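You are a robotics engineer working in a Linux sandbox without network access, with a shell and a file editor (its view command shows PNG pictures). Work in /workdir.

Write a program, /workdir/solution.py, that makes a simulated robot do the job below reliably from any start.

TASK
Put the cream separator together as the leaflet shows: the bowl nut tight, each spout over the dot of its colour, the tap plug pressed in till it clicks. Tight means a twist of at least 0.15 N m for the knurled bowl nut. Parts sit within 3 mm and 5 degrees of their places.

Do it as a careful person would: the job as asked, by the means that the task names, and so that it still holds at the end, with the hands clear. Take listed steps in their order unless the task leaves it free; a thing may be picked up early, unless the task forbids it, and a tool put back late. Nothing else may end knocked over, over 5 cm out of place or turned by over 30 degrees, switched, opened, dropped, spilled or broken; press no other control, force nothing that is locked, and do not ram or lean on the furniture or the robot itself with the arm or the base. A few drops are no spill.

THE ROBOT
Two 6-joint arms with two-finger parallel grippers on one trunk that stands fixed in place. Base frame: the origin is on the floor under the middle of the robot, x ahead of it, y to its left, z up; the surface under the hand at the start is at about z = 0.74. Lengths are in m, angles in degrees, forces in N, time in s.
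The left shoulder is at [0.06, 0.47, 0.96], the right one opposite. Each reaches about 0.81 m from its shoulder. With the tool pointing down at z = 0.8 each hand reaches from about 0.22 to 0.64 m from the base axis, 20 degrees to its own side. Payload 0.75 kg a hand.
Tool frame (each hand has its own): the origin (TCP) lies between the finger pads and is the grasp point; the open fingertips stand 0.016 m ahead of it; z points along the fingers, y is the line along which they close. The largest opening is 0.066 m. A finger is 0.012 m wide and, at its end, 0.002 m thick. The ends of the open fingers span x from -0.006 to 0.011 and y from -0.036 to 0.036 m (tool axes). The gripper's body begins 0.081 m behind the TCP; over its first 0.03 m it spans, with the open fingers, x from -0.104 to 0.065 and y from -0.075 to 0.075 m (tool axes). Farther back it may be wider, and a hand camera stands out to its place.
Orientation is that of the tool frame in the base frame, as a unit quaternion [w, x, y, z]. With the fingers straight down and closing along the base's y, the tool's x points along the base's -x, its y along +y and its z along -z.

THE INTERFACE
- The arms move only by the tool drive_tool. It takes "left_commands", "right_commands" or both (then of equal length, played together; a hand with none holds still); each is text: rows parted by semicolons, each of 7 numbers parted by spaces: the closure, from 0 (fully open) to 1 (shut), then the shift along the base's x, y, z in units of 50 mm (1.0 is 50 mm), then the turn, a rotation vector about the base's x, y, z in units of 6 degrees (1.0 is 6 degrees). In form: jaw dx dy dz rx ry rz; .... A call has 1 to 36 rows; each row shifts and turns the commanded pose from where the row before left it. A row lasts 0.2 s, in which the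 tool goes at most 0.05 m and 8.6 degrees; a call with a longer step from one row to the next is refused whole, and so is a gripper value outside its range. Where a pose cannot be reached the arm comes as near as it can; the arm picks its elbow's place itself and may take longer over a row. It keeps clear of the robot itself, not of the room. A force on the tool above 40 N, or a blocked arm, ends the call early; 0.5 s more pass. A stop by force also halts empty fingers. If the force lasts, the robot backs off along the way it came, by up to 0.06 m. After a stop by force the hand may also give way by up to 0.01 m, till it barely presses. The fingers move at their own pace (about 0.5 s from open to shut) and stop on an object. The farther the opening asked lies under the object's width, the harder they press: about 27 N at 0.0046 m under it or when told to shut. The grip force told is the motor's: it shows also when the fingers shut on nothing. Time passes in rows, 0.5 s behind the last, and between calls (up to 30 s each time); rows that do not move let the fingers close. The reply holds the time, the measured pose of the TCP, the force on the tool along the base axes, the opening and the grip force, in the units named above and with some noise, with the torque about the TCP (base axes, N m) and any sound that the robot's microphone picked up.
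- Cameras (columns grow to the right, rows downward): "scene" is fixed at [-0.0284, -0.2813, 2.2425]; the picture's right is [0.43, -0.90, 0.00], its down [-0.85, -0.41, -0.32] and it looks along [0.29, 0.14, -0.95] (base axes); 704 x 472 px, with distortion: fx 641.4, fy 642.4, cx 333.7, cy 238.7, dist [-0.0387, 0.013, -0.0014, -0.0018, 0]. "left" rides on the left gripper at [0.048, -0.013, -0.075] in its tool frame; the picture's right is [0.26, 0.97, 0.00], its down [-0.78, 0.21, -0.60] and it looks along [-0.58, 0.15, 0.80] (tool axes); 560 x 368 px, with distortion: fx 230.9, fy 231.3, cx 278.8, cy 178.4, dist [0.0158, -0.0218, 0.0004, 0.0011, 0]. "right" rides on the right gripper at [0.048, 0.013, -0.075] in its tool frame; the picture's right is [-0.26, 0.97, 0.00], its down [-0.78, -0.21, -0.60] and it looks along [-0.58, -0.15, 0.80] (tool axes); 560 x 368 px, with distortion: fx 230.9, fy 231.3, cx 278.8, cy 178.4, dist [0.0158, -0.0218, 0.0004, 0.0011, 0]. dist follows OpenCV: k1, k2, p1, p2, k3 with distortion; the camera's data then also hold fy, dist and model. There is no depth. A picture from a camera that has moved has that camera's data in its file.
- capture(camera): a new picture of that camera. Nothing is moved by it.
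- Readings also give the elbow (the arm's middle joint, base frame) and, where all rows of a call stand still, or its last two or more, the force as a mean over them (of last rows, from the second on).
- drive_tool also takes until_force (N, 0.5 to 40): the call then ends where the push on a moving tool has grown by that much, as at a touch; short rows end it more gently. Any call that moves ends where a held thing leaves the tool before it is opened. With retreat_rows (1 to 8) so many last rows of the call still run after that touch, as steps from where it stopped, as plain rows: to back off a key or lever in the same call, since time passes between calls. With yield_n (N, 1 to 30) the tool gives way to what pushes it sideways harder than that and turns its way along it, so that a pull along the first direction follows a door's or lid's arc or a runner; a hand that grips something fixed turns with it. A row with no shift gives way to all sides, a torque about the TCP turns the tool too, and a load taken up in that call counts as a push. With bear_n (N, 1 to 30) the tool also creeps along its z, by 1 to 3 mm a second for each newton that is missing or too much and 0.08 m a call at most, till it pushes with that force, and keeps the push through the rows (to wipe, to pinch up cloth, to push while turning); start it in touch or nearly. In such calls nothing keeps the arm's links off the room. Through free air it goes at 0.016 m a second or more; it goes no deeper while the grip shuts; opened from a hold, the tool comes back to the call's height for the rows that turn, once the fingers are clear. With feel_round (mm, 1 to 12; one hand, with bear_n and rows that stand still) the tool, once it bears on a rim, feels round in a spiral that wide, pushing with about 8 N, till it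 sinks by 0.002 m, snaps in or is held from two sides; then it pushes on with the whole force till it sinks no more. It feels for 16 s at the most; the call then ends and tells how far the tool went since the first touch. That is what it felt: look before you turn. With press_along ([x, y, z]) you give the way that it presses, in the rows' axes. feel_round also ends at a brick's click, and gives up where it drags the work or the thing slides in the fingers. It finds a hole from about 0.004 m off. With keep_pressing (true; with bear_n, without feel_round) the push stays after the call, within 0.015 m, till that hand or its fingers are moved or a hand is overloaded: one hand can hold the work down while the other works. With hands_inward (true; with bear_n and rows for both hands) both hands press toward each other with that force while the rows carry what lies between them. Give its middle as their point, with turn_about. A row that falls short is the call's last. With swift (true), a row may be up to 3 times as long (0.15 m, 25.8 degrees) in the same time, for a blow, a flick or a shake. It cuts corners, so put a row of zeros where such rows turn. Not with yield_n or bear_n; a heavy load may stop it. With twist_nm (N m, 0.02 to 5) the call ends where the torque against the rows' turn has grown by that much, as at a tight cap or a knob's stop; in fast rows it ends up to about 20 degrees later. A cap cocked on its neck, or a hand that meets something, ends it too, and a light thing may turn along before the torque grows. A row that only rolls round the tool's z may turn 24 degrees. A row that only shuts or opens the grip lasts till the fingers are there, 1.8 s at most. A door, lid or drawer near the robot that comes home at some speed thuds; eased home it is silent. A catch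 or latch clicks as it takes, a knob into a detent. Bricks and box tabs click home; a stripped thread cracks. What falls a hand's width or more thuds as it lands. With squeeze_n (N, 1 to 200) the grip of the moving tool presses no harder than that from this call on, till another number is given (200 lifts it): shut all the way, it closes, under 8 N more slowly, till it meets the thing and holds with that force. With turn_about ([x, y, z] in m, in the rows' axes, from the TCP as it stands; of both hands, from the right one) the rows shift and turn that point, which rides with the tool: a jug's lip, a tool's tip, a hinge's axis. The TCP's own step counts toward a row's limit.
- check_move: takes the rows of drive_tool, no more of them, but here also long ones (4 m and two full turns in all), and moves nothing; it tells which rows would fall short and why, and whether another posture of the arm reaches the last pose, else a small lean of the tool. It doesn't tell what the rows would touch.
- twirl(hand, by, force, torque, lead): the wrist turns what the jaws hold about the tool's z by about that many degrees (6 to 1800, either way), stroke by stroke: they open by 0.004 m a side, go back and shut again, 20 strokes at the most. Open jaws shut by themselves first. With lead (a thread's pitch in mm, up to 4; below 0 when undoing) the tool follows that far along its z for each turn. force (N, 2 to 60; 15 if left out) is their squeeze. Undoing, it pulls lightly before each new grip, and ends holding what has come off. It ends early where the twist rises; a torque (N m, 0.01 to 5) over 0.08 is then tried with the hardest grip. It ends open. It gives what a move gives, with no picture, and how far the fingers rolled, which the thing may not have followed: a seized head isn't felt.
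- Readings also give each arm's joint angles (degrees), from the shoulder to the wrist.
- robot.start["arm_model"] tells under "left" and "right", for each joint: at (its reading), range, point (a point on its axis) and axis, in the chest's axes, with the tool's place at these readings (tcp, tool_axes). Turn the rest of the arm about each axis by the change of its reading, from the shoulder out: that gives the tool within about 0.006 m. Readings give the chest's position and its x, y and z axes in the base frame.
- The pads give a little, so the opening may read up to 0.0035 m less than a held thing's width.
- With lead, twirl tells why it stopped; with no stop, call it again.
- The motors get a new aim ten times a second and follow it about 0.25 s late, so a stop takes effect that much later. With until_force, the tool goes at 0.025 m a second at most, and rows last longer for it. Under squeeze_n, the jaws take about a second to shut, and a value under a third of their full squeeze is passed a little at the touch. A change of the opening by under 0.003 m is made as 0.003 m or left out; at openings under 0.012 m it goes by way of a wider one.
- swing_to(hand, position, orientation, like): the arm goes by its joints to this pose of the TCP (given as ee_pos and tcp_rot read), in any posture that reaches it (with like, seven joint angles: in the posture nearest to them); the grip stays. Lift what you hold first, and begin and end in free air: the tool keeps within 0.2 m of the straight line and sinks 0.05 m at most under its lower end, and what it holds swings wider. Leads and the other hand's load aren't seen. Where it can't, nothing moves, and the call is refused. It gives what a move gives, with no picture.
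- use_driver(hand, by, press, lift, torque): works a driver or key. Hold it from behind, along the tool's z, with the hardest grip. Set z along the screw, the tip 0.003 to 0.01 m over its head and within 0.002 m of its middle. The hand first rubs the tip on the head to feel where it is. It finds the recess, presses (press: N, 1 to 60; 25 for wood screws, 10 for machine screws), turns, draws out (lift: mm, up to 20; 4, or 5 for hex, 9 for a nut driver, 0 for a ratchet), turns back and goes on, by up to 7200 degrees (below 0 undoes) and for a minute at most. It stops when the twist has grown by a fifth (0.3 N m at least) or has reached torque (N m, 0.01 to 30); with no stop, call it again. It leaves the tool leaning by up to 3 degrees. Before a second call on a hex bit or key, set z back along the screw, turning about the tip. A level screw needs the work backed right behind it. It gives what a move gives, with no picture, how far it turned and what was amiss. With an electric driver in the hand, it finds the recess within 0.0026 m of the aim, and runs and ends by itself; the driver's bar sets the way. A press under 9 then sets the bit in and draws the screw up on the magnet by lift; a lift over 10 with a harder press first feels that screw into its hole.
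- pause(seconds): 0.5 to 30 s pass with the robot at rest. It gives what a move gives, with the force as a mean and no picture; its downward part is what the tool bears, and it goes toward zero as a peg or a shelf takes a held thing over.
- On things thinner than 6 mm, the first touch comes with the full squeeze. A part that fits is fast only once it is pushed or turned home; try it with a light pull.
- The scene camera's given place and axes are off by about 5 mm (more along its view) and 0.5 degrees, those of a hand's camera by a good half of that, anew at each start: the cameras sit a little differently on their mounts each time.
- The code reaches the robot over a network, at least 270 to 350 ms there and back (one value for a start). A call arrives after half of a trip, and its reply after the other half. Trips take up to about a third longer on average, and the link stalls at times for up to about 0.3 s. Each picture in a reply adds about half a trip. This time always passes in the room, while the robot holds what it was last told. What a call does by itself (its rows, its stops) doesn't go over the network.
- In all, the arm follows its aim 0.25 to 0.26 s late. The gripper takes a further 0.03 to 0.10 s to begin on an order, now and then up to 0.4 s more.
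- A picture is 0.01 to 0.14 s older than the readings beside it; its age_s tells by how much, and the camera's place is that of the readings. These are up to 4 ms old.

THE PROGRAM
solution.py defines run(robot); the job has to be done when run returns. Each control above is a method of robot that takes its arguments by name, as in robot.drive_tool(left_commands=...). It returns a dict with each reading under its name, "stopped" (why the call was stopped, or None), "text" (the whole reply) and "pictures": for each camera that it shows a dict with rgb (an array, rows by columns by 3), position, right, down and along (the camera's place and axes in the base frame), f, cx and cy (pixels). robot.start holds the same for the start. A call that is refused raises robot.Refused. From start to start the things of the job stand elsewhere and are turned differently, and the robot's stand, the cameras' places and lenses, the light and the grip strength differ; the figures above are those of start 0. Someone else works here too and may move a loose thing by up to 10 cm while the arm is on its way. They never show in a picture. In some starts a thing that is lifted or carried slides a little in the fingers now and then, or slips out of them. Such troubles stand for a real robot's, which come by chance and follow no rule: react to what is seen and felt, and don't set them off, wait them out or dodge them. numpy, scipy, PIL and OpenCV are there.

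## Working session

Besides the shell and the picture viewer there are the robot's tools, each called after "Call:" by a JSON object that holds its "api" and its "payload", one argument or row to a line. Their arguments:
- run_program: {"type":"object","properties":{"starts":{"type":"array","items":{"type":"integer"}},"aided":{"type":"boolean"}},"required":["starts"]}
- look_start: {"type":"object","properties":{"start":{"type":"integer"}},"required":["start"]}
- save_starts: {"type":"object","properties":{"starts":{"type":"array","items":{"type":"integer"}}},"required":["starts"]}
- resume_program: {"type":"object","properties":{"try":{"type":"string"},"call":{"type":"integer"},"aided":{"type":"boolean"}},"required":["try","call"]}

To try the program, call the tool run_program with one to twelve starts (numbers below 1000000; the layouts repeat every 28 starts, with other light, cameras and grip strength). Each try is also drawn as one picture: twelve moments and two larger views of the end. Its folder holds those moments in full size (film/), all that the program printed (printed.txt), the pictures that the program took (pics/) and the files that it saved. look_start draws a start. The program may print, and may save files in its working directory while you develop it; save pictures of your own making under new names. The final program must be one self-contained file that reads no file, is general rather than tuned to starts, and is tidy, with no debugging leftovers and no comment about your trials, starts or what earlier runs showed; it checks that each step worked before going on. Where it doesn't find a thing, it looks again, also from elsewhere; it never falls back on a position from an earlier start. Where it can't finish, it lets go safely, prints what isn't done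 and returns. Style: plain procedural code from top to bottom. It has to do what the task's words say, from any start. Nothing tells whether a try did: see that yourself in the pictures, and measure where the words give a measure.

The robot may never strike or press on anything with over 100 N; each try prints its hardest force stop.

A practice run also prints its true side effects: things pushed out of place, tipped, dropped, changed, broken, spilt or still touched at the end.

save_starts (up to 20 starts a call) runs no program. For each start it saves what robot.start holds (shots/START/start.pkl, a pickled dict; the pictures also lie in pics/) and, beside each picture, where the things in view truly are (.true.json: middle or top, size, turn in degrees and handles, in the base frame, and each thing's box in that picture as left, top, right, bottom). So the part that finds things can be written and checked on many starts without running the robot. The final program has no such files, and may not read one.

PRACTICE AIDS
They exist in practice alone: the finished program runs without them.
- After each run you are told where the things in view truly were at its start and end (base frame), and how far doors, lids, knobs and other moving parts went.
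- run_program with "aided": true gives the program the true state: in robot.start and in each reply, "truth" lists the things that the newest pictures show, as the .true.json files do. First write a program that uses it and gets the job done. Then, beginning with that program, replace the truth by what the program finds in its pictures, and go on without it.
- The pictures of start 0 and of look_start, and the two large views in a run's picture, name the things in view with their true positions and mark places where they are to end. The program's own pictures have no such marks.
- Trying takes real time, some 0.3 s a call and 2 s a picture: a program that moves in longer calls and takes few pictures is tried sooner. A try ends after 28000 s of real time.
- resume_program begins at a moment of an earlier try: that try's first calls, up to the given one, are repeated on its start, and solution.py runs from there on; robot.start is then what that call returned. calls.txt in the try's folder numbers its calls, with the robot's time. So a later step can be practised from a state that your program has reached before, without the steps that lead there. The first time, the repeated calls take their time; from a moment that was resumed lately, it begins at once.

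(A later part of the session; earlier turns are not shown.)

```bash
cd /workdir; cat src/h_plan.py src/i_survey.py src/j_watch.py
```

```text
# ---------------------------------------------------------------- choosing grips

# Where a part is held (radius, height) and how far along the pads; the opening to come with, to hold and to let go, in mm;
# and how far the fingers may lean from the part's axis, in degrees. A part's later grips are makeshifts.
Grip = collections.namedtuple('Grip', 'radius height along opening width release tilts', defaults=[range(0, 66, 5)])
DISC_GRIPS = [Grip(0, 1.5, 10, 66, 59, 66), Grip(0, 1.5, 14.5, 66, 59, 66, range(0, 26, 5))]
GRIPS = {'base': [Grip(0, 52, 4, 46, 15.6, 30)], 'ring': [Grip(32.4, 6.5, 11.5, 17, 5.3, 12.8)],
         'disc': DISC_GRIPS, 'top disc': DISC_GRIPS, 'hood': [Grip(0, 62, 10, 58, 32.4, 46)], 'nut': [Grip(0, 8, 11, 52, 28.4, 42)],
         'blue spout': [Grip(48.9, 54, 11, 26, 6.2, 28)], 'yellow spout': [Grip(48.9, 33, 6, 26, 6.2, 28)],
         'chamber': [Grip(48.9, 37, 6, 26, 6.2, 28)], 'float': [Grip(0, 21, 10, 34, 13.8, 26, range(0, 31, 5))],
         'tank': [Grip(78.1, 69, 4, 24, 3.8, 26)],
         'plug': [Grip(0, 73, 9, 40, 23.4, 37, range(30, 151, 10)), Grip(0, 45, 11, 26, 10.1, 22, range(80, 151, 10)),
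                  Grip(0, 27, 11, 26, 10.1, 22, range(50, 151, 10))]}
PAD_X = 3.3 * MM
TURNS = [frame(R=about_z(angle)) for angle in np.arange(0, 360, 15) * DEG]


def pad_point(grip):
    return np.array([PAD_X, 0, grip.along * MM])


def grip_pose(grip, tilt, side=1):
    """The tool's pose in a part's frame."""
    R = leaning(0, tilt * DEG)
    return frame(np.array([0, side * grip.radius, grip.height]) * MM - R @ pad_point(grip), R)


def backed(T, distance):
    return shifted(T, -distance * T[:3, 2])


def posture_cost(q):
    if not within_limits(q):
        return np.inf
    stretch = (0.29 / np.sin((q[2] - ELBOW_BEND) / 2)) ** 2
    q = q / DEG
    return stretch + (max(35 - q[4], 0) / 20) ** 2 + (q[3] / 130) ** 4 + (q[5] / 150) ** 4 + (q[4] / 125) ** 8


def visit_costs(hand, skip, poses, rise, width):
    """How awkward it is to come to each pose along the fingers and to go up from it."""
    costs, stops, forearms = np.zeros(len(poses)), [], []
    for index, T in enumerate(poses):
        joints = []
        for stop in (T, backed(T, 0.05), shifted(T, rise * UP)):
            if costs[index] < np.inf:
                joints.append(readings_for(hand, stop) if T[2, 2] < 0.2 else None)
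                costs[index] = max(costs[index], posture_cost(joints[-1]))
        if costs[index] < np.inf:
            stops += [T, backed(T, 0.02), backed(T, 0.05), shifted(T, rise / 2 * UP), shifted(T, rise * UP)]
            forearms.append(forearm_pose(hand, joints[0]))
    if stops:
        room = gaps(stops, hand_balls(width), skip).reshape(len(forearms), -1).min(1)
        room = np.minimum(room, gaps(forearms, FOREARM_BALLS, skip) - 10 * MM)
        costs[costs < np.inf] += np.where(room > -2 * MM, 2 * np.exp(-np.maximum(room, -0.01) / (4 * MM)), np.inf)
    return costs


def plan_move(name, start, goal, rise, limit=np.inf):
    """The best hand and grip to take a part from a pose to a goal, which it comes down on from so high."""
    kind, best = THINGS[name]['kind'], {'cost': limit}
    for (rank, grip), hand in itertools.product(enumerate(GRIPS[kind]), SIDE):
        for tilt, sign, side in itertools.product(grip.tilts, (1, -1), (1, -1) if grip.radius else (1,)):
            extra = 1.5 * rank + (0 if kind == 'plug' else ((sign * tilt - 25) / 35) ** 2)
            if extra + 0.5 >= best['cost']:
                continue
            poses = [way @ grip_pose(grip, sign * tilt, side) for way in TURNS]
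            places = extra + visit_costs(hand, [name], [goal @ T for T in poses], rise, grip.release * MM)
            if places.min() >= best['cost']:
                continue
            picks = visit_costs(hand, [name], [start @ T for T in poses], 0.05, grip.opening * MM)
            pick, place = [(picks + places).argmin()] * 2 if kind in DOTS else (picks.argmin(), places.argmin())
            if picks[pick] + places[place] < best['cost']:
                best = {'cost': picks[pick] + places[place], 'hand': hand, 'grip': grip, 'pick': poses[pick], 'place': poses[place]}
                best['tilt'] = sign * tilt  #dbg
    return best if 'hand' in best else None


# ---------------------------------------------------------------- looking round

SURVEY = ((0.27, 0.13, -5), (0.39, 0.13, 0), (0.47, 0.15, 10), (0.5, 0.42, 0), (0.38, 0.42, 0), (0.27, 0.42, -5))
SEARCH_ORDER = ['stand', 'blue spout', 'yellow spout', 'ring', 'top disc', 'tank', 'chamber'] + DISCS + ['hood', 'base', 'float', 'nut', 'holder', 'plug']


def coverage(view, spots):
    """Which places of a grid over the table lie well within a view."""
    points = carry(invert(camera_pose(view)), spots.reshape(-1, 3))
    shown = np.linalg.norm(points, axis=1) < 0.42
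    shown[shown] = uncovered(view, None, points[shown])
    return cv2.blur(shown.reshape(spots.shape[:2]).astype(np.float32), (3, 3)) ** 3


def search(name, views=()):
    """Looks for a thing from one place after another, each time where most shows of what is still unseen."""
    spots, views = table_grid(0.03, 0.01), list(views)
    chances = np.exp(-(np.linalg.norm(spots - pose_of(name)[:3, 3], axis=-1) / 0.13) ** 2) + 0.02
    for view in views:
        chances *= 1 - 0.8 * coverage(view, spots)
    lookouts = []
    for hand, x, y, azimuth in itertools.product(SIDE, (0.27, 0.38, 0.49, 0.58), (-0.05, 0.1, 0.25, 0.42), (-70, -10, 50)):
        for z in (1.0, 1.12):
            T = frame([x, y * SIDE[hand], z], leaning(azimuth * SIDE[hand] * DEG, 5 * DEG))
            q = readings_for(hand, T)
            if posture_cost(q) < 5 and arm_room(hand, [q])[0] > 0.03:
                lookouts.append((hand, T, coverage(blank_view(hand, q), spots)))
                break
    for _ in range(10):
        hand, T, shown = lookouts.pop(int(np.argmax([(chances * lookout[2]).sum() for lookout in lookouts])))
        make_way(hand, [T])
        ARMS[hand]['jaw'] = 0.0
        travel(hand, T)
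        views.append(photograph(hand))
        track_neighbours(views[-1])
        note('search', name, hand, T[:3, 3] / MM)  #dbg
        if find(views, name, 0.52, True):
            note('found', name, pose_of(name)[:3, 3] / MM)  #dbg
            return True
        chances *= 1 - 0.8 * shown
    return False


def find_all(views):
    """Finds first what is plain to see and then, where that leaves room, the rest."""
    for name in SEARCH_ORDER:
        believe(name, frame([0.43, 0, TABLE]), np.zeros(6), kind='disc' if name in DISCS else name)
        THINGS[name]['lost'] = True
    demand(find(views, 'stand', 0.45) or search('stand', views), 'the stand is nowhere to be seen')
    for least, name in itertools.product((0.6, 0.5), SEARCH_ORDER):
        if not known(name):
            find(views, name, least)
            note('find', name, least, known(name), pose_of(name)[:3, 3] / MM)  #dbg


def survey():
    """Photographs the whole table with both hands and finds every part."""
    views = []
    for hand in SIDE:
        calibrate_mount(make_view(hand, STATE['robot'].start['pictures'][hand]))
    for hand in ('right', 'left'):
        park(other_hand(hand))
        for x, y, tilt in SURVEY:
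            travel(hand, frame([x, y * SIDE[hand], 1.0], leaning(0, tilt * DEG)))
            views.append(photograph(hand))
    learn_table_colour(views)
    find_all(views)
    for name in SEARCH_ORDER:
        if not known(name) and name != 'holder':
            demand(search(name, views), 'the %s is nowhere to be seen' % name)
    note_rack()


# ---------------------------------------------------------------- watching the machine

# What a part goes onto; how high over the table its foot is when it is home, when it clears the machine,
# when it begins to fit and when it is let go; and how far off centre it may then be. All in mm.
Seat = collections.namedtuple('Seat', 'onto home clear entry release slack')
SEATS = {'base': Seat('stand', 88, 126, 112, 89, 2.5), 'ring': Seat('base', 92.8, 187, 99, 97, 1.2),
         **{name: Seat('base', 98 + 4 * index, 187, 151, 110 + 4 * index, 3) for index, name in enumerate(DISCS)},
         'top disc': Seat('base', 122, 187, 151, 130, 3), 'hood': Seat('base', 97.8, 187, 128, 99, 2.5),
         'nut': Seat('base', 173, 189, 175, 172.5, 1.2), 'blue spout': Seat('stand', 89, 190, 97, 90.5, 2.5),
         'yellow spout': Seat('blue spout', 139, 190, 147, 140.5, 2.5), 'chamber': Seat('yellow spout', 173, 194, 181, 174.5, 2.5),
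         'float': Seat('chamber', 184, 230, 190, 187, 1.8), 'tank': Seat('chamber', 211, 234, 219, 212.5, 2.5),
         'plug': Seat('tank', 223, 305, 237, 229, 2.5)}


def seat_of(name, height=None):
    """A part's pose when it is home, or straight above that."""
    stand, seat = pose_of('stand'), SEATS[name]
    place = np.r_[pose_of(seat.onto)[:2, 3], stand[2, 3] + (seat.home if height is None else height) * MM]
    return frame(place, stand[:3, :3] @ about_z(np.arctan2(DOTS[name][1], DOTS[name][0]) if name in DOTS else 0))


def misfit(name):
    """How far a part is from home: sideways and upward in mm, tilted and turned in degrees."""
    T = invert(seat_of(name)) @ pose_of(name)
    turned = np.arctan2(T[1, 0], T[0, 0]) if name in DOTS else 0
    return np.array([np.hypot(*T[:2, 3]) / MM, T[2, 3] / MM, np.arccos(min(T[2, 2], 1)) / DEG, turned / DEG])


def mounted(name):
    return known(name) and THINGS[name]['parent'] == 'stand'


def tower():
    """The stand and those parts on it that may still show."""
    parts = [name for name in SEATS if mounted(name)]
    cups = [name for name in parts if SEATS[name].onto not in ('stand', 'base') or name in DOTS]
    return ['stand'] + (cups if len(cups) > 1 else [name for name in parts if name == 'base' or name in parts[-2:]])


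def shown_edges(view, name, T):
    """The edge points of a thing at the pose T that a view would show, in the thing's own frame."""
    seen = invert(camera_pose(view)) @ T
    points = visible_edges(view, THINGS[name]['kind'], seen, 8.0)[0]
    return points[uncovered(view, name, carry(seen, points))]


def pipe_merit(view, name):
    points = shown_edges(view, name, pose_of(name))
    return np.log((np.hypot(points[:, 0], points[:, 1]) > 0.08).sum() + 2) + 0.5 * np.log(len(points) + 5)


def seat_merit(view, name):
    """How much a view shows of a part's seat, of the machine below it and of the spouts' pipes."""
    below = sum(len(shown_edges(view, part, pose_of(part))) for part in tower() if part != name)
    pipes = sum(pipe_merit(view, spout) for spout in DOTS if mounted(spout))
    return np.log(len(shown_edges(view, name, seat_of(name))) + 5) + 0.6 * np.log(below + 20) + 0.2 * pipes


def take_post(hand, middle, size, merit, busy=()):
    """Sends a hand where its view of a place has most merit, clear of the other hand and its poses of work."""
    other = other_hand(hand)
    busy_joints = [ARMS[other]['q']] + [q for q in (readings_for(other, T) for T in busy) if q is not None]
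    ahead = np.arctan2(*(middle - shoulder(hand))[1::-1])
    target = carry(camera_mount(hand), (0.17 + size) * np.array([0, -0.24, 0.97]))
    posts = [tool_pose(hand)] if ARMS[hand]['jaw'] == 0 else []
    stays, ARMS[hand]['jaw'], choices = len(posts), 0.0, []
    for azimuth, tilt in itertools.product(np.array([0, -25, 25, -55, 55]) * DEG, np.array([42, 26, 10]) * DEG):
        R = leaning(ahead + azimuth, tilt)
        posts.append(frame(middle - R @ target, R))
    for index, T in enumerate(posts):
        q = readings_for(hand, T)
        if posture_cost(q) < np.inf and arm_room(hand, [q])[0] > 0.02 and arms_apart(hand, [q], busy_joints)[0] > 0.026:
            view = blank_view(hand, q)
            view['other_hand'] = (busy[0] if busy else tool_pose(other)), view['other_hand'][1]
            choices.append((merit(view) - 0.15 * posture_cost(q) + 0.35 * (index < stays), index))
    for _, index in sorted(choices, reverse=True):
        if index < stays:
            return
        if arch(hand, readings_for(hand, posts[index]))[1] < 6 * MM:
            note('post', hand, index, len(choices))  #dbg
            return travel(hand, posts[index])
    note('no post', hand)  #dbg
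    park(hand)


def face_seat(hand, name, busy=()):
    size = max(footprint(name)[1], footprint(SEATS[name].onto)[1])
    take_post(hand, seat_of(name)[:3, 3] + 0.02 * UP, size, lambda view: seat_merit(view, name), busy)


def loosen(name, spread, pivot=None):
    """Allows for a thing having shifted by so much, and turned about a point, since it was last seen."""
    thing = THINGS[name]
    steps = np.eye(6) if pivot is None else step_twists(np.eye(3), pivot - thing['T'][:3, 3])
    STATE['P'][np.ix_(thing['slot'], thing['slot'])] += steps * np.square(spread) @ steps.T


def hunt(view, name, pivot, least=0.4):
    """Fits a thing that may have shifted and tipped about a point by more than a single fit would find."""
    thing, start = THINGS[name], THINGS[name]['T']
    loosen(name, np.r_[np.full(3, 3 * MM), np.full(3, 2.5 * DEG)], pivot)
    best = -np.inf, start
    for tip in [(0, 0)] + [(a * size, b * size) for size in (5, 11) for a, b in ((0, 1), (0, -1), (1, 0), (-1, 0))]:
        thing['T'] = frame(pivot, turn(np.r_[tip, 0] * DEG)) @ frame(-pivot) @ start
        fit = fit_pose(view, name)
        if fit is not None and fit['shown'] > 0.2:
            best = max(best, (fit['quality'] - 0.006 * np.hypot(*tip), thing['T']), key=lambda trial: trial[0])
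    thing['T'] = best[1] if best[0] > least else start
    return track(view, name, least)


def view_machine(hand, skip=None):
    """Takes a picture and measures in it what shows of the machine."""
    view = photograph(hand)
    fits = [track(view, name) for name in tower() if name != skip]
    view['fits'] = [f and round(float(f['quality']), 2) for f in fits]  #dbg
    return view


def watch(hand, name):
    """Measures a part against the machine in one picture."""
    before = misfit(name)  #dbg
    view = view_machine(hand, name)
    fit = track(view, name, 0.4)
    note('watch', hand[0], name, fit and fit['quality'], view['fits'], before, misfit(name))  #dbg
    return fit
```

```bash
cd /workdir; cat src/k_handle.py src/l_check.py
```

```text
# ---------------------------------------------------------------- taking and setting down

def adopt(name, parent):
    believe(name, invert(pose_of(parent)) @ pose_of(name), np.zeros(6), parent)


def holds(hand, grip):
    return 0.3 * grip.width < ARMS[hand]['width'] / MM < grip.width + 3


def sight(hand, name):
    """Measures how the part lies in the hand, and what shows of the machine behind it."""
    thing, view = THINGS[name], photograph(hand)
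    pad = pad_point(thing['grip'])
    before = thing['T']  #dbg
    demand(holds(hand, thing['grip']), 'it has slipped out')
    loosen(name, np.r_[np.full(3, 0.7 * MM), np.full(3, 1 * DEG)], pad)
    fit = fit_pose(view, name)
    if fit is not None and fit['quality'] > 0.9 * thing['clarity'] and fit['surprise'] < 20:
        fit = accept(view, name, fit, 0.35)
    else:
        fit = hunt(view, name, pad, 0.35)
    demand(fit, 'it does not show in the hand')
    thing['clarity'] = fit['quality']
    fits = [track(view, other) for other in tower()]
    note('sight', name, fit['quality'], 'moved', difference(thing['T'], before) / np.repeat([MM, DEG], 3), [f and round(float(f['quality']), 2) for f in fits], 'w', ARMS[hand]['width'] / MM)  #dbg


def missing():
    return [name for name in SEATS if name in THINGS and THINGS[name]['lost']]


def look_at(hand, name):
    """Measures a part that is about to be gripped, or finds it gone."""
    view = photograph(hand)
    track_neighbours(view, name)
    loosen(name, loose_spread(THINGS[name]['kind'], 2))
    before = pose_of(name)  #dbg
    fit = track(view, name)
    note('take look', name, fit and fit['quality'], difference(pose_of(name), before) / np.repeat([MM, DEG], 3))  #dbg
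    THINGS[name]['lost'] = not fit
    demand(not missing(), 'a part is no longer where it was')


def draw_out(hand, rise):
    """Moves what the hand holds sideways, where something overhangs it."""
    T, balls, best = shifted(tool_pose(hand), 6 * MM * UP), moving_balls(hand), (-np.inf, None)
    for slide in [np.zeros(3)] + [size * way[:3, 0] for size in (0.03, 0.06) for way in TURNS[::2]]:
        parts = np.linspace(0.2, 1, 5)[:, None]
        poses = [shifted(T, shift) for shift in np.r_[parts * slide, slide + parts * rise * UP]]
        if all(within_limits(readings_for(hand, pose)) for pose in poses):
            merit = np.minimum(gaps(poses, balls), 4 * MM).sum() - 0.08 * np.linalg.norm(slide)
            best = max(best, (merit, slide), key=lambda choice: choice[0])
    if np.any(best[1]):
        note('draw out', best[1] / MM)  #dbg
        glide(hand, T, 0.006)
        glide(hand, shifted(T, best[1]), 0.006)


def take(name, plan):
    """Looks at a part from near by, grips it and lifts it."""
    hand, grip, thing = plan['hand'], plan['grip'], THINGS[name]
    pad, T = pad_point(grip), pose_of(name) @ plan['pick']
    rise = (SEATS[name].clear - SEATS[name].home) * MM if mounted(name) else 0.05
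    ARMS[hand]['jaw'] = 1 - grip.opening * MM / OPENING
    make_way(hand, [backed(T, 0.055), T, shifted(T, rise * UP)])
    travel(hand, backed(T, 0.055))
    look_at(hand, name)
    glide(hand, backed(pose_of(name) @ plan['pick'], 0.025))
    look_at(hand, name)
    T = pose_of(name) @ plan['pick']
    settle(hand, backed(T, 0.025), pad, 2.5 * MM, 4 * MM)
    glide(hand, T, 0.008)
    settle(hand, T, pad, 1.3 * MM, 1.3 * MM)
    amiss = carry(T, pad) - carry(tool_pose(hand), pad)  #dbg
    set_jaw(hand, 0)
    note('closed', amiss / MM, 'after', (carry(T, pad) - carry(tool_pose(hand), pad)) / MM, 'width', ARMS[hand]['width'] / MM, ARMS[hand]['squeeze'])  #dbg
    thing.update(grip=grip, clarity=np.inf, origin=thing['origin'] if mounted(name) else pose_of(name))
    adopt(name, hand)
    demand(holds(hand, grip), 'the grip missed it')
    thing['T'][1, 3] -= carry(thing['T'], carry(plan['pick'], pad))[1]
    if name == 'plug':
        draw_out(hand, rise)
    glide(hand, shifted(tool_pose(hand), rise * UP), 0.01)


def tool_for(name, goal, place):
    """The tool's pose that brings the held part to a goal, about as planned."""
    in_hand = THINGS[name]['T']
    M = place[:3, :3] @ in_hand[:3, :3]
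    yaw = 0 if name in DOTS else np.arctan2(M[1, 0] - M[0, 1], M[0, 0] + M[1, 1])
    return goal @ frame(R=about_z(yaw)) @ invert(in_hand)


def sink(hand, T):
    """Goes down slowly to a pose, making up for any sideways error first."""
    level = shifted(T, (tool_pose(hand)[2, 3] - T[2, 3]) * UP)
    move(hand, line(hand, level)[-1:] + line(hand, T, 0.004, level), free=False)


def way_off(T, grip):
    return shifted(T, 0.045 * UP) if grip.radius else backed(T, 0.05)


def let_go(name, parent):
    hand, grip = THINGS[name]['parent'], THINGS[name]['grip']
    adopt(name, parent)
    set_jaw(hand, grip.release * MM)
    glide(hand, way_off(tool_pose(hand), grip), 0.01)


def put(name, plan):
    """Brings the held part over the machine and lowers it. Where it meets an edge, it goes up and is aimed afresh."""
    hand, grip, seat = plan['hand'], plan['grip'], SEATS[name]
    watcher = other_hand(hand)
    over = lambda height: tool_for(name, seat_of(name, height), plan['place'])
    sight(hand, name)
    make_way(hand, [over(seat.clear + 6)])
    travel(hand, over(seat.clear + 6))
    sight(hand, name)
    face_seat(watcher, name, [over(height) for height in np.linspace(seat.release, seat.clear, 5)] + [way_off(over(seat.release), grip)])
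    watch(watcher, name)
    if seat.clear - seat.entry > 25:
        glide(hand, over(seat.clear))
    first = max(seat.entry - 4, seat.release)
    for attempt in range(10):
        glide(hand, over(seat.entry + 4), 0.008)
        if attempt % 3 == 0:
            sight(hand, name)
        watch(watcher, name)
        for height in np.linspace(first, seat.release, int(np.ceil((first - seat.release) / 12)) + 1):
            sink(hand, over(height))
            note('down to', height - seat.home, difference(pose_of(name), seat_of(name))[:3] / MM, STATE['reply'][hand + '_contact_force'])  #dbg
            if misfit(name)[1] + seat.home > height + 2.5:
                break
        demand(holds(hand, grip), 'it has slipped out')
        loosen(name, np.r_[np.full(3, 0.4 * MM), np.full(3, 0.7 * DEG)], pad_point(grip))
        watch(watcher, name)
        off, above, tilt, turned = misfit(name)
        if above + seat.home < seat.release + 3 and off < seat.slack and tilt < 3 and abs(turned) < 2 + attempt:
            return
    raise RuntimeError('it does not go in')


def press_plug(hand):
    """Presses the held plug straight down, harder by steps, till it clicks."""
    q, head, shift = ARMS[hand]['q'], carry(pose_of('plug'), 0.074 * UP), np.zeros(3)
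    for force in range(4, 41, 4):
        if 'snap' in STATE['heard'] or 'click' in STATE['heard']:
            return relax(hand)
        reply = press(hand, q, head, force, shift)
        astray = (carry(pose_of('plug'), 0.074 * UP) - head) * [1, 1, 0]
        shift -= astray
        note('press', force, misfit('plug'), astray / MM, reply[hand + '_contact_force'], reply['stopped'], STATE['heard'])  #dbg
        demand(not reply['stopped'], reply['stopped'])
    raise RuntimeError('it does not click')


def set_down(name, goal, place):
    """Sets the held part down on the table."""
    hand = THINGS[name]['parent']
    over = lambda height: tool_for(name, shifted(goal, height * UP), place)
    make_way(hand, [over(0.05), over(0)])
    travel(hand, over(0.05))
    track_neighbours(photograph(hand))
    glide(hand, over(8 * MM))
    sink(hand, over(0))
    relax(hand)
    let_go(name, None)
    believe(name, goal, loose_spread(THINGS[name]['kind'], 3))


def put_back(name):
    """Takes the held part up and back to where it came from."""
    thing = THINGS[name]
    hand, off = thing['parent'], pose_of(name)[:3, 3] - seat_of(name, SEATS[name].clear + 6)[:3, 3]
    if np.hypot(*off[:2]) < 0.03 and off[2] < 0:
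        glide(hand, shifted(tool_pose(hand), -off[2] * UP), 0.008)
    places = [way @ invert(thing['T']) for way in (TURNS[:1] if name in DOTS else TURNS)]
    costs = visit_costs(hand, [name], [thing['origin'] @ place for place in places], 0.05, thing['grip'].release * MM)
    set_down(name, thing['origin'], places[costs.argmin()])


def plan_fitting(name, start, limit=np.inf):
    """A move that brings a part home from a pose, once all that goes before it is home."""
    seat, earlier = SEATS[name], list(SEATS)[:list(SEATS).index(name)]
    waiting = {other: THINGS[other]['T'] for other in earlier if known(other) and not mounted(other)}
    for other in waiting:
        THINGS[other]['T'] = seat_of(other)
    plan = plan_move(name, start, seat_of(name, seat.release), (seat.clear - seat.release) * MM, limit)
    for other, T in waiting.items():
        THINGS[other]['T'] = T
    return plan


def free_spots(name):
    """Empty places on the table, first those that both hands reach best."""
    spots = table_grid(0.02).reshape(-1, 3)
    spots = spots[(np.abs(spots - pose_of('stand')[:3, 3] - [0.03, 0, 0]) < [0.19, 0.4, 1]).all(1)]
    radius = 0.055 if name == 'plug' else 0.125 if name in DOTS else footprint(name)[1] + 0.02
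    angles = np.arange(16) * np.pi / 8
    probes = np.concatenate([np.c_[r * np.cos(angles), r * np.sin(angles), np.full(16, z), np.zeros(16)]
                             for r in (0.1 * radius, 0.55 * radius, radius) for z in (0.006, 0.03, 0.06)])
    spots = spots[gaps([frame(spot) for spot in spots], probes, [name]) > 5.5 * MM]
    chosen = []
    for spot in sorted(spots, key=lambda spot: max(np.linalg.norm(spot - shoulder(hand)) for hand in SIDE)):
        if all(np.linalg.norm(spot - other) > 0.055 for other in chosen):
            chosen.append(spot)
    return chosen


def plan_relay(name, limit):
    """A move to a place on the table from which a part goes home more easily, if there is one."""
    goals = [THINGS[name]['origin']] if THINGS[name]['kind'] in RACK_LEVEL and 'origin' in THINGS[name] else []
    for spot, yaw in itertools.product(free_spots(name)[:8], np.arange(4) * np.pi / 2 if name == 'plug' or name in DOTS else [0]):
        goals.append(lying_plug(spot, yaw) if name == 'plug' else frame(spot, about_z(yaw)))
    best = None
    for count, goal in enumerate(goals):
        onward = plan_fitting(name, goal, limit - 1)
        plan = onward and plan_move(name, pose_of(name), goal, 0.05, 2 * (limit - onward['cost']))
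        if plan:
            best, limit = dict(plan, goal=goal), onward['cost'] + 0.5 * plan['cost']
            best['onward'] = onward['cost']  #dbg
        if best and limit < 3 + count / 4:
            break
    return best


def bring_within_reach(name):
    """Moves a part to another place on the table if it is hard to bring home from where it lies."""
    direct = plan_fitting(name, pose_of(name))
    plan = None if direct and direct['cost'] < 6.5 else plan_relay(name, direct['cost'] if direct else np.inf)
    if plan:
        note('relay', name, plan['hand'], plan['tilt'], plan['grip'].height, plan['cost'], plan['onward'], plan['goal'][:3, 3] / MM)  #dbg
        take(name, plan)
        THINGS[name]['origin'] = plan['goal']
        sight(plan['hand'], name)
        set_down(name, plan['goal'], plan['place'])


# ---------------------------------------------------------------- checking and setting right

def is_home(name):
    off, above, tilt, _ = misfit(name)
    limits = (2.3, 1.4, 2.3) if name == 'ring' else (2.8, 2, 3)
    return mounted(name) and (np.abs([off, above, tilt]) < limits).all()


def inspect(name, hands):
    """Measures a part that has been let go on the machine, from both sides where there is any doubt."""
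    believe(name, invert(pose_of('stand')) @ seat_of(name), spread_of(1.5, 1.5, 1.5, 4 if name in DOTS else 0), 'stand')
    for spout in filter(mounted, DOTS):
        loosen(spout, spread_of(0.4, 0, 0, 3))
    seen = False
    for hand in hands:
        face_seat(hand, name)
        view = view_machine(hand, name)
        fit = track(view, name) or hunt(view, name, THINGS[name]['T'][:3, 3])
        seen = seen or fit is not None
        note('inspect', hand[0], name, fit and fit['quality'], view['fits'], misfit(name))  #dbg
        if seen and is_home(name):
            break
    THINGS[name]['lost'] = not seen


def pipe_shows(fit):
    return fit is not None and len(fit['outlying']) > 14 and fit['outlying'].mean() > 0.5


def see_pipe(hand, name):
    """Measures a spout's turn in one picture, helped by its colour where it has swung far."""
    view, thing = view_machine(hand, name), THINGS[name]
    start = thing['T']
    loosen(name, spread_of(0, 0, 0, 3))
    swung, sureness = pipe_yaw(view, name, pose_of(name), 100)
    for yaw in [swung, 0] if sureness > 0.55 else [0]:
        thing['T'] = start @ frame(R=about_z(yaw))
        fit = fit_pose(view, name)
        note('pipe', hand[0], name, yaw / DEG, float(sureness), fit and (round(float(fit['quality']), 2), len(fit['outlying']), round(float(fit['outlying'].sum()), 1)))  #dbg
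        if pipe_shows(fit) and accept(view, name, fit, 0.4):
            note('turned', name, misfit(name))  #dbg
            return True
    return False


def measure_spout(name):
    """How many degrees a spout is off its dot. It is looked at first from the side that it points to."""
    hands = sorted(SIDE, key=lambda hand: -SIDE[hand] * DOTS[name][1])
    for hand, reach in itertools.product(hands, (None, 0.03, 0.11)):
        if reach:
            middle = carry(pose_of(name), [0.06, 0, 0.03])
            take_post(hand, middle, reach, lambda view: pipe_merit(view, name))
        if (reach or pipe_merit(blank_view(hand, ARMS[hand]['q'], ARMS[hand]['width']), name) > 4.7) and see_pipe(hand, name):
            return misfit(name)[3]
    raise RuntimeError('the pipe of the %s does not show' % name)


def orbit(hand, axis, grip, start, end, drop=0.0, pace=8 * DEG, **options):
    """Leads a grip round an upright axis from one angle to another."""
    parts = eased(int(abs(end - start) / pace) + 2)
    path = [readings_for(hand, axis @ frame(-part * drop * UP, about_z(start + part * (end - start))) @ grip) for part in parts]
    demand(all(q is not None for q in path), 'the arm cannot reach there')
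    return follow(hand, path, **options)


def turn_spout(name):
    """Takes a spout's pipe loosely between the fingers and leads it toward its dot."""
    axis, turned, best = seat_of(name), misfit(name)[3] * DEG, (np.inf,)
    for hand, tilt, aside, step in itertools.product(SIDE, range(0, 81, 10), (0, -30, 30), (40 * DEG, 15 * DEG)):
        R = leaning(np.pi + aside * DEG, tilt * DEG)
        fork = frame(carry(SHAPES[name][1]['place'], 0.104 * UP) - R @ [PAD_X, 0, 8 * MM], R)
        end = turned - np.clip(turned, -step, step)
        poses = [axis @ frame(R=about_z(yaw)) @ fork for yaw in np.linspace(turned, end, 3)]
        cost = visit_costs(hand, [name], poses, 0.005, 0.045).max() + abs(aside) / 20 + abs(end) / (10 * DEG)
        best = min(best, (cost, hand, fork, end), key=lambda choice: choice[0])
    demand(best[0] < np.inf, 'no hand reaches the pipe of the ' + name)
    _, hand, fork, end = best
    T = axis @ frame(R=about_z(turned)) @ fork
    note('turn spout', name, hand, turned / DEG, end / DEG, best[0])  #dbg
    ARMS[hand]['jaw'] = 1 - 0.045 / OPENING
    make_way(hand, [backed(T, 0.045), T, axis @ frame(R=about_z(end)) @ fork])
    travel(hand, backed(T, 0.045))
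    see_pipe(hand, name)
    axis, turned = seat_of(name), misfit(name)[3] * DEG
    glide(hand, axis @ frame(R=about_z(turned)) @ fork, 0.008)
    set_jaw(hand, 0.022)
    reply = orbit(hand, axis, fork, turned, end - np.sign(turned) * 1.6 * DEG, pace=2 * DEG, free=False)
    demand(not reply['stopped'], reply['stopped'])
    set_jaw(hand, 0.045)
    THINGS[name]['T'] = THINGS[name]['T'] @ frame(R=about_z(end - turned))
    glide(hand, backed(tool_pose(hand), 0.045), 0.01)


def set_spouts():
    """Turns the spouts that are on the machine over their dots, the lower one first."""
    for attempt in range(8):
        astray = [name for name in DOTS if mounted(name) and abs(measure_spout(name)) > 2.6 + 0.2 * attempt]
        if not astray:
            return
        turn_spout(astray[0])
    raise RuntimeError('a spout stays off its dot')
```

```bash
cd /workdir; cat src/m_nut.py src/n_job.py dev/dbg.py dev/x7.py dev/t28.py dev/build.sh
```

```text
# ---------------------------------------------------------------- the nut

PITCH = 1.5 * MM
TWIST = 0.3
BOWL_GRIP = Grip(0, 43, 12, 66, 55, 66, (-85, -75, -65, -55, 55, 65, 75))
NUT_GRIP = Grip(0, 9.5, 11, 42, 28.4, 42, range(-50, 51, 10))


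def nut_gap():
    """How far the nut still is over the hood."""
    return (invert(pose_of('hood')) @ pose_of('nut'))[2, 3] - SHAPES['hood'][0]['outline'][-1, 1]


def plan_strokes():
    """Grips for one hand to hold the bowl still and for the other to turn the nut far at a go."""
    best = {'merit': -np.inf}
    bowl, nut = pose_of('hood'), pose_of('hood') @ frame(68 * MM * UP)
    holds = [way @ grip_pose(BOWL_GRIP, tilt) for tilt in BOWL_GRIP.tilts for way in TURNS]
    for hand in SIDE:
        hold_costs = visit_costs(other_hand(hand), ['hood', 'nut'], [bowl @ hold for hold in holds], 0.01, OPENING)
        able = [index for index in hold_costs.argsort()[:30] if hold_costs[index] < np.inf]
        for tilt in NUT_GRIP.tilts if able else ():
            grips = [way @ grip_pose(NUT_GRIP, tilt) for way in TURNS[::-1]]
            poses = [nut @ grip for grip in grips]
            room = apart(poses, hand_balls(NUT_GRIP.release * MM), [bowl @ holds[index] for index in able], hand_balls(OPENING))
            costs = np.where(room > 0, 2 * np.exp(-np.maximum(room, 0) / (5 * MM)), np.inf) + hold_costs[able]
            costs += visit_costs(hand, ['hood', 'nut'], poses, 0.01, NUT_GRIP.release * MM)[:, None]
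            worst = costs
            for steps in range(1, 11):
                worst = np.maximum(worst, np.roll(costs, -steps, 0))
                first, hold = np.unravel_index(worst.argmin(), worst.shape)
                merit = np.log(steps) - 0.3 * worst.min() - abs(tilt - 5) / 80
                if merit > best['merit']:
                    joints = np.array([readings_for(hand, poses[(first + step) % len(poses)]) for step in range(steps + 1)])
                    if np.abs(np.diff(joints, axis=0)).max() < 40 * DEG:
                        best = {'merit': merit, 'hand': hand, 'grip': grips[first], 'stroke': steps * 15 * DEG, 'hold': holds[able[hold]]}
                        best['tilt'] = tilt, BOWL_GRIP.tilts[able[hold] // 24], round(float(worst.min()), 1)  #dbg
    demand('hand' in best, 'the hands cannot reach it together')
    return best


def straddle_bowl(hand, hold):
    """Lays the fingers on the hood's cone, and returns the arm's posture there."""
    T = pose_of('hood') @ hold
    ARMS[hand]['jaw'] = 0.0
    make_way(hand, [backed(T, 0.06), T])
    travel(hand, backed(T, 0.06))
    watch(hand, 'nut')
    T = pose_of('hood') @ hold
    glide(hand, T, 0.008)
    settle(hand, T, pad_point(BOWL_GRIP), 1 * MM, 1.3 * MM)
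    set_jaw(hand, BOWL_GRIP.width * MM)
    return ARMS[hand]['q']


def nut_axis():
    return seat_of('nut', misfit('nut')[1] + SEATS['nut'].home)


def stroke_nut(hand, grip, stroke):
    """Grips the nut, turns it on till the stroke ends or the twist rises, and goes back. Tells whether it rose."""
    axis, drop = nut_axis(), PITCH * stroke / (2 * np.pi)
    settle(hand, axis @ grip, pad_point(NUT_GRIP), 1.2 * MM, 1.3 * MM)
    set_jaw(hand, 0)
    demand(holds(hand, NUT_GRIP), 'the grip missed it')
    reply = orbit(hand, axis, grip, 0, -stroke, drop, 7 * DEG, free=False, twist_nm=TWIST)
    turned = wrap(difference(tool_pose(hand), axis @ grip)[5] + stroke / 2) - stroke / 2
    note('stroke', turned / DEG, 'gap', nut_gap() / MM, 'torque', reply[hand + '_wrist_torque'][2], 'w', ARMS[hand]['width'] / MM, 'hold', ARMS[other_hand(hand)]['width'] / MM, ARMS[other_hand(hand)]['squeeze'], reply['stopped'], STATE['heard'])  #dbg
    relax(hand)
    set_jaw(hand, NUT_GRIP.release * MM)
    drop = min(-drop * turned / stroke, max(nut_gap(), 0))
    THINGS['nut']['T'] = shifted(THINGS['nut']['T'], -drop * UP)
    loosen('nut', spread_of(0.1, 0.5, 0.1))
    back = orbit(hand, axis, grip, turned, 0, drop)
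    demand(not back['stopped'], back['stopped'])
    return bool(reply['stopped'])


def tighten():
    """One hand bears down on the bowl, which would spin, while the other runs the nut down till its twist rises."""
    plan = plan_strokes()
    hand, helper = plan['hand'], other_hand(plan['hand'])
    note('strokes', hand, plan['tilt'], plan['stroke'] / DEG, plan['merit'])  #dbg
    posture = straddle_bowl(helper, plan['hold'])
    bear = lambda force: press(helper, posture, carry(pose_of('hood'), 0.037 * UP), force, np.zeros(3))
    bear(8)
    ARMS[hand]['jaw'] = 1 - NUT_GRIP.opening * MM / OPENING
    travel(hand, backed(nut_axis() @ plan['grip'], 0.04))
    watch(hand, 'nut')
    glide(hand, nut_axis() @ plan['grip'], 0.008)
    force, stops = 8, 0
    for count in range(int(12 * 2 * np.pi / plan['stroke'])):
        stops = stops + 1 if stroke_nut(hand, plan['grip'], plan['stroke']) else 0
        if count % 3 == 2 or nut_gap() < 1.5 * MM or stops:
            watch(helper, 'nut')
            note(truth_of('nut', 'hood'))  #dbg
        if stops > 1:
            break
        if nut_gap() < 1 * MM and not stops:
            force = min(max(force + 2 * plan['stroke'], 16), 28)
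            bear(force)
    glide(hand, backed(tool_pose(hand), 0.045), 0.01)
    watch(hand, 'nut')
    park(hand)
    relax(helper)
    set_jaw(helper, OPENING)
    glide(helper, backed(tool_pose(helper), 0.06), 0.01)
    watch(helper, 'nut')
    demand(nut_gap() < 1 * MM, 'it does not run down')
    demand(stops > 1, 'its twist does not rise')


# ---------------------------------------------------------------- the job

def find_missing():
    for name in missing():
        demand(search(name), 'the %s is nowhere to be seen' % name)


def fit_part(name):
    """One try at bringing a part home from where it is."""
    if THINGS[name]['parent'] == 'stand':
        inspect(name, SIDE)
        if is_home(name) and name != 'plug':
            return
    find_missing()
    if not mounted(name):
        bring_within_reach(name)
    plan = plan_fitting(name, pose_of(name))
    demand(plan, 'no hand can bring it home')
    note('plan', name, plan['hand'], int(plan['tilt']), plan['cost'])  #dbg
    take(name, plan)
    STATE['heard'] = ''
    put(name, plan)
    if name == 'plug':
        press_plug(plan['hand'])
    let_go(name, 'stand')
    inspect(name, (other_hand(plan['hand']), plan['hand']))
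    demand(is_home(name), 'it does not sit right')


def lay_out_plug():
    """The cups will be in the way later, so a plug that lies badly is moved before they go on."""
    find_missing()
    bring_within_reach('plug')


def draw_back(hand):
    """Opens an empty hand a little and takes it out of any tight place."""
    if arm_room(hand, [ARMS[hand]['q']])[0] < 15 * MM or ARMS[hand]['jaw'] == 1:
        set_jaw(hand, max(ARMS[hand]['width'] + 0.012, 0.02))
        T = tool_pose(hand)
        ways = [line(hand, goal, 0.008) for goal in (backed(T, 0.06), shifted(T, 0.06 * UP))]
        move(hand, max(filter(None, ways), key=lambda way: np.minimum(arm_room(hand, way), 10 * MM).mean(), default=None))


def free_hands():
    """Empties the hands after a try that went wrong."""
    for hand in SIDE:
        relax(hand)
    for hand in sorted(SIDE, key=lambda hand: -tool_pose(hand)[2, 3]):
        name = held_by(hand)
        if name and holds(hand, THINGS[name]['grip']):
            put_back(name)
            continue
        if name:
            over_machine = np.linalg.norm((pose_of(name) - pose_of('stand'))[:2, 3]) < 0.04
            adopt(name, 'stand' if over_machine else None)
            THINGS[name]['lost'] = True
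        draw_back(hand)


def persist(step, *names):
    """Does a step; where that goes wrong, it frees the hands and tries again."""
    for attempt in range(6):
        try:
            if attempt:
                free_hands()
            return step(*names)
        except Exception as error:
            trouble = error
            import traceback; note('TROUBLE', step.__name__, names, str(error), '' if isinstance(error, RuntimeError) else traceback.format_exc()); print(step.__name__, *names, error)  #dbg
            photograph('left'); photograph('right')  #dbg
    raise trouble


import pickle, time, copy
np.set_printoptions(precision=4, suppress=True, linewidth=200)
LOG = []
CALLS = [0]
def record(*entry): LOG.append(entry)
def snapshot(): return copy.deepcopy((ARMS, THINGS, {k: (v.astype(np.float32) if k == 'P' else v) for k, v in STATE.items() if k not in ('robot', 'reply', 'views')}))
def record_picture(hand, picture, truth=None): LOG.append(('picture', hand, picture, snapshot(), truth, CALLS[0]))
def save_log(): pickle.dump(LOG, open('log.pkl', 'wb'))
def note(*words):
    text = ' '.join(('%.2f' % w if isinstance(w, float) else str(np.round(w, 1)) if isinstance(w, np.ndarray) else str(w)) for w in words)
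    LOG.append(('note', CALLS[0], text, time.time(), STATE.get('reply', {}).get('time')))
def checkpoint(label): LOG.append(('checkpoint', label, CALLS[0], copy.deepcopy((ARMS, THINGS, {k: v for k, v in STATE.items() if k not in ('robot', 'reply', 'views')}))))
class Counted:
    def __init__(self, robot): self.robot = robot
    def __getattr__(self, name):
        f = getattr(self.robot, name)
        if name in ('start', 'Refused'): return f
        def call(**k):
            CALLS[0] += 1
            return f(**k)
        return call
def load_checkpoint(robot, run, label):
    import glob
    e = [e for e in pickle.load(open(glob.glob('/workdir/runs/%s*' % run)[0] + '/log.pkl', 'rb')) if e[0] == 'checkpoint' and e[1] == label][-1]
    a, t, s = e[3]; ARMS.update(a); THINGS.update(t); STATE.update(s); STATE['robot'] = robot; CALLS[0] = e[2]
def truth_of(*names):
    e = [e for e in LOG if e[0] == 'picture'][-1][4] or []
    return [(t['name'][:10], t['centre'][:2], t['foot_top_z'], t['yaw'], t['tilt']) for t in (e['things'] if isinstance(e, dict) else e) if any(n in t['name'] for n in names)]
def run(robot):
    robot = Counted(robot)
    try:
        start_up(robot)
        survey()
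        checkpoint('survey')
        for name in ['blue spout', 'yellow spout', 'chamber', 'float', 'tank', 'plug']:
            for attempt in range(3):
                try:
                    fit_part(name)
                    note('DONE', name, truth_of('spout', 'chamber', 'float', 'tank', 'plug'))
                    checkpoint(name)
                    break
                except RuntimeError as e:
                    note('TROUBLE', name, str(e)); print(name, e)
                    photograph('left'); photograph('right')
                    if attempt == 2 or THINGS[name]['parent'] in ARMS and holds(THINGS[name]['parent'], name): return
                    recover(name)
    except Exception as e:
        import traceback; note('CRASH', traceback.format_exc()); print(traceback.format_exc()[-600:])
    finally:
        save_log()
# plans for every part
exec(open('/workdir/dev/lib.py').read())
for n in sys.argv[1].split(','):
    restore(pickle.load(open('/workdir/tmp/snap_%s.pkl'%n,'rb'))); line=[]; t0=time.time()
    for name in SEATS:
        if not known(name): continue
        if name=='blue spout' and known('plug'):
            d=plan_fitting('plug',pose_of('plug')); txt='PLUG '+('%s%d:%.1f'%(d['hand'][0],d['tilt'],d['cost']) if d else 'None')
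            if not d or d['cost']>=6.5:
                p=plan_relay('plug',d['cost'] if d else np.inf); txt+=' relay '+('%s%d@%d:%.1f>%.1f'%(p['hand'][0],p['tilt'],p['grip'].height,p['cost'],p['onward']) if p else 'NONE')
            line.append(txt)
        if name=='plug': continue
        d=plan_fitting(name,pose_of(name)); txt='%s '%name.replace('disc ','d').replace(' spout','')[:3]+('%s%d:%.1f'%(d['hand'][0],d['tilt'],d['cost']) if d else 'None')
        if not d or d['cost']>=6.5:
            p=plan_relay(name,d['cost'] if d else np.inf); txt+=' relay '+('%s%d:%.1f>%.1f'%(p['hand'][0],p['tilt'],p['cost'],p['onward']) if p else 'NONE')
        if name not in DISCS[1:5] or not d or d['cost']>4: line.append(txt)
        believe(name,invert(pose_of('stand'))@seat_of(name),np.zeros(6),'stand')
        if name=='nut':
            try: s=plan_strokes(); line.append('STR %s %s %d'%(s['hand'][0],s['tilt'],round(s['stroke']/DEG)))
            except RuntimeError as e: line.append('STR NONE')
    print(n,(pose_of('stand')[:2,3]*100).round().astype(int),'%.0fs'%(time.time()-t0),', '.join(line),flush=True)
#!/bin/bash
# dev build: modules + debugging helpers + the given main
cd /workdir; (cat src/a_geometry.py dev/dbg.py; for f in src/[b-y]_*.py; do cat $f; done; cat ${1:-src/z_run.py}) > solution.py; python -m py_compile solution.py
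```

```bash
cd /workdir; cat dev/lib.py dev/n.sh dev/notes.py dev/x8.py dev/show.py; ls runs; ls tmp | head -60
```

```text
import sys, glob, json, types
sys.path.insert(0, '/workdir/dev')
from mont import mont
for _f in sorted(glob.glob('/workdir/src/*.py')):
    exec(compile(open(_f).read(), _f, 'exec'))
    if 'a_geo' in _f: exec(open('/workdir/dev/dbg.py').read())
def restore(snap):
    a, t, s = copy.deepcopy(snap); ARMS.clear(); ARMS.update(a); THINGS.clear(); THINGS.update(t); STATE.update(s); STATE['P'] = STATE['P'].astype(float)
def draw(view, fits, scale=2, gamma=0.7, text=None):
    im = cv2.resize((255 * (view['rgb'][..., ::-1] / 255.) ** gamma).astype(np.uint8), None, fx=scale, fy=scale, interpolation=cv2.INTER_CUBIC)
    for f in fits:
        if f:
            for u, g in zip(*f['drawn']): cv2.circle(im, tuple(int(x) for x in np.rint((u + .5) * scale - .5)), 1, (0, 255, 0) if g > 0.4 else (255, 0, 255), -1)
    im = cv2.rotate(im, cv2.ROTATE_180)
    if text: cv2.putText(im, text, (6, 24), 0, 0.7, (0, 255, 255), 2)
    return im
KIND = {'bowl base': 'base', 'sealing ring': 'ring', 'cone disc': 'disc', 'brass top disc': 'top disc', 'bowl hood': 'hood', 'skim milk spout': 'blue spout', 'cream spout': 'yellow spout', 'float chamber': 'chamber', 'milk float': 'float', 'milk tank': 'tank', 'knurled bowl nut': 'nut', 'tap plug': 'plug', 'tap stand': 'holder'}
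def load_log(run): return pickle.load(open((glob.glob('/workdir/runs/' + run.rstrip('*')) or glob.glob(f'/workdir/runs/{run}'))[0] + '/log.pkl', 'rb'))
def survey_views(L, n=12):
    P = [e for e in L if e[0] == 'picture'][:n]; restore(P[0][3]); V = []
    for e in P:
        for h in SIDE: ARMS[h]['q'] = e[3][0][h]['q']; ARMS[h]['width'] = e[3][0][h]['width']
        V.append(make_view(e[1], e[2]))
    return V
def overlay(view, names=None, scale=2, text=None, gamma=0.7):
    fits = []
    for name in names or THINGS:
        if THINGS[name]['lost']: continue
        T = predict(view, name)[0]
        if T[2, 3] < -0.1 or np.linalg.norm(T[:3, 3]) > 0.6: continue
        p, t = visible_edges(view, THINGS[name]['kind'], T); p = p[uncovered(view, name, carry(T, p))]
        fits.append({'drawn': (project(view, carry(T, p)), np.ones(len(p)))})
    return draw(view, fits, scale, gamma, text)
def plot(xs, ys, cs=None, title='', size=(330, 220), ylim=None, ystep=0.5):
    im = np.full((size[1], size[0], 3), 255, np.uint8); xs = np.asarray(xs, float); ys = np.asarray(ys, float)
    lo, hi = ylim or (ys.min() - 1e-3, ys.max() + 1e-3)
    X = lambda x: int(30 + (x - xs.min()) / (np.ptp(xs) + 1e-9) * (size[0] - 36)); Y = lambda y: int(size[1] - 6 - (y - lo) / (hi - lo) * (size[1] - 26))
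    for g in np.arange(np.ceil(lo / ystep) * ystep, hi, ystep):
        cv2.line(im, (30, Y(g)), (size[0], Y(g)), (220, 220, 220)); cv2.putText(im, '%g' % round(g, 3), (0, Y(g) + 3), 0, 0.35, (0, 0, 0))
    for i, (x, y) in enumerate(zip(xs, ys)): cv2.circle(im, (X(x), Y(y)), 2, (0, 0, 0) if cs is None else cs[i], -1)
    cv2.putText(im, title, (32, 13), 0, 0.45, (0, 0, 0)); return im
#!/bin/bash
# n.sh RUN [from_call to_call] : notes without the survey
python /workdir/dev/notes.py $1 | grep -v '^[0-9]* find ' | awk -v a=${2:-0} -v b=${3:-99999} '$1=="=="||($1>=a&&$1<=b)' | sed 's/np.float64//g; s/  */ /g; s/\[ /[/g' | cut -c1-${W:-190}
import pickle, sys, glob
for d in glob.glob('/workdir/runs/' + sys.argv[1]) or sorted(glob.glob('/workdir/runs/%s*' % sys.argv[1])):
    print('==', d)
    for e in pickle.load(open(d + '/log.pkl', 'rb')):
        if e[0] == 'note' and (len(sys.argv) < 3 or any(k in e[2] for k in sys.argv[2:])): print(e[1], e[2])
        if e[0] == 'checkpoint' and len(sys.argv) < 3: print(e[2], 'CHECKPOINT', e[1])
def run(robot):
    robot = Counted(robot)
    try:
        start_up(robot)
        survey()
        checkpoint('survey')
        photograph('left')
    except Exception as e:
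        import traceback; note('CRASH', traceback.format_exc()); print(traceback.format_exc()[-600:])
    finally:
        save_log()
# usage: show.py RUN first last [cols scale]   pictures by index, with the belief before each one drawn in
exec(open('/workdir/dev/lib.py').read())
L=load_log(sys.argv[1]+'*'); idx=[i for i,e in enumerate(L) if e[0]=='picture']
sel=eval('list(range(len(idx)))[%s]'%sys.argv[2]) if ':' in sys.argv[2] else [int(a) for a in sys.argv[2].split(',')]
cols=int(sys.argv[3]) if len(sys.argv)>3 else 3; scale=float(sys.argv[4]) if len(sys.argv)>4 else 1
ims=[]
for k in sel:
    e=L[idx[k]]; fits=[]
    for f in L[idx[k]+1:(idx+[len(L)])[k+1 if k>=0 else len(idx)+k+1]]:
        if f[0]=='fit' and f[2] and k>=0 and len(fits)<14: fits.append(f[2])
    ims.append(draw({'rgb':e[2]['rgb']},[] if 'raw' in sys.argv else fits,scale,0.6,f'{k} c{e[5]} {e[1][0]}'))
mont(ims,cols,'/workdir/tmp/m.png')
print(len(idx),'pictures')
002_start1
004_start0
005_start0
006_start1
006_start2
006_start3
007_start1
008_start18
008_start2
008_start7
009_start2
010_start2
011_start2
012_start2
013_start2
014_start2
014_start3
014_start7
015_start2
016_start0
016_start18
016_start2
016_start23
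016_start27
016_start7
017_start2
017_start23
017_start7
018_start0
018_start13
018_start15
018_start17
018_start18
018_start2
018_start23
018_start24
018_start27
018_start5
018_start7
018_start8
019_start10
019_start11
019_start12
019_start14
019_start16
019_start19
019_start25
019_start26
019_start3
019_start4
019_start6
019_start9
V.pkl
V2.pkl
a.png
a.py
a.txt
b.txt
e1.py
fing.pkl
m.png
m1.png
m2.png
m3.png
o1
o2
replay5.pkl
snap_0.pkl
snap_10.pkl
snap_11.pkl
snap_12.pkl
snap_13.pkl
snap_14.pkl
snap_15.pkl
snap_16.pkl
snap_17.pkl
snap_18.pkl
snap_19.pkl
snap_2.pkl
snap_23.pkl
snap_24.pkl
snap_25.pkl
snap_26.pkl
snap_27.pkl
snap_3.pkl
snap_4.pkl
snap_5.pkl
snap_6.pkl
snap_7.pkl
snap_8.pkl
snap_9.pkl
src_v016
src_v018
v1.py
v2.py
v3.py
v4.py
v5.py
```

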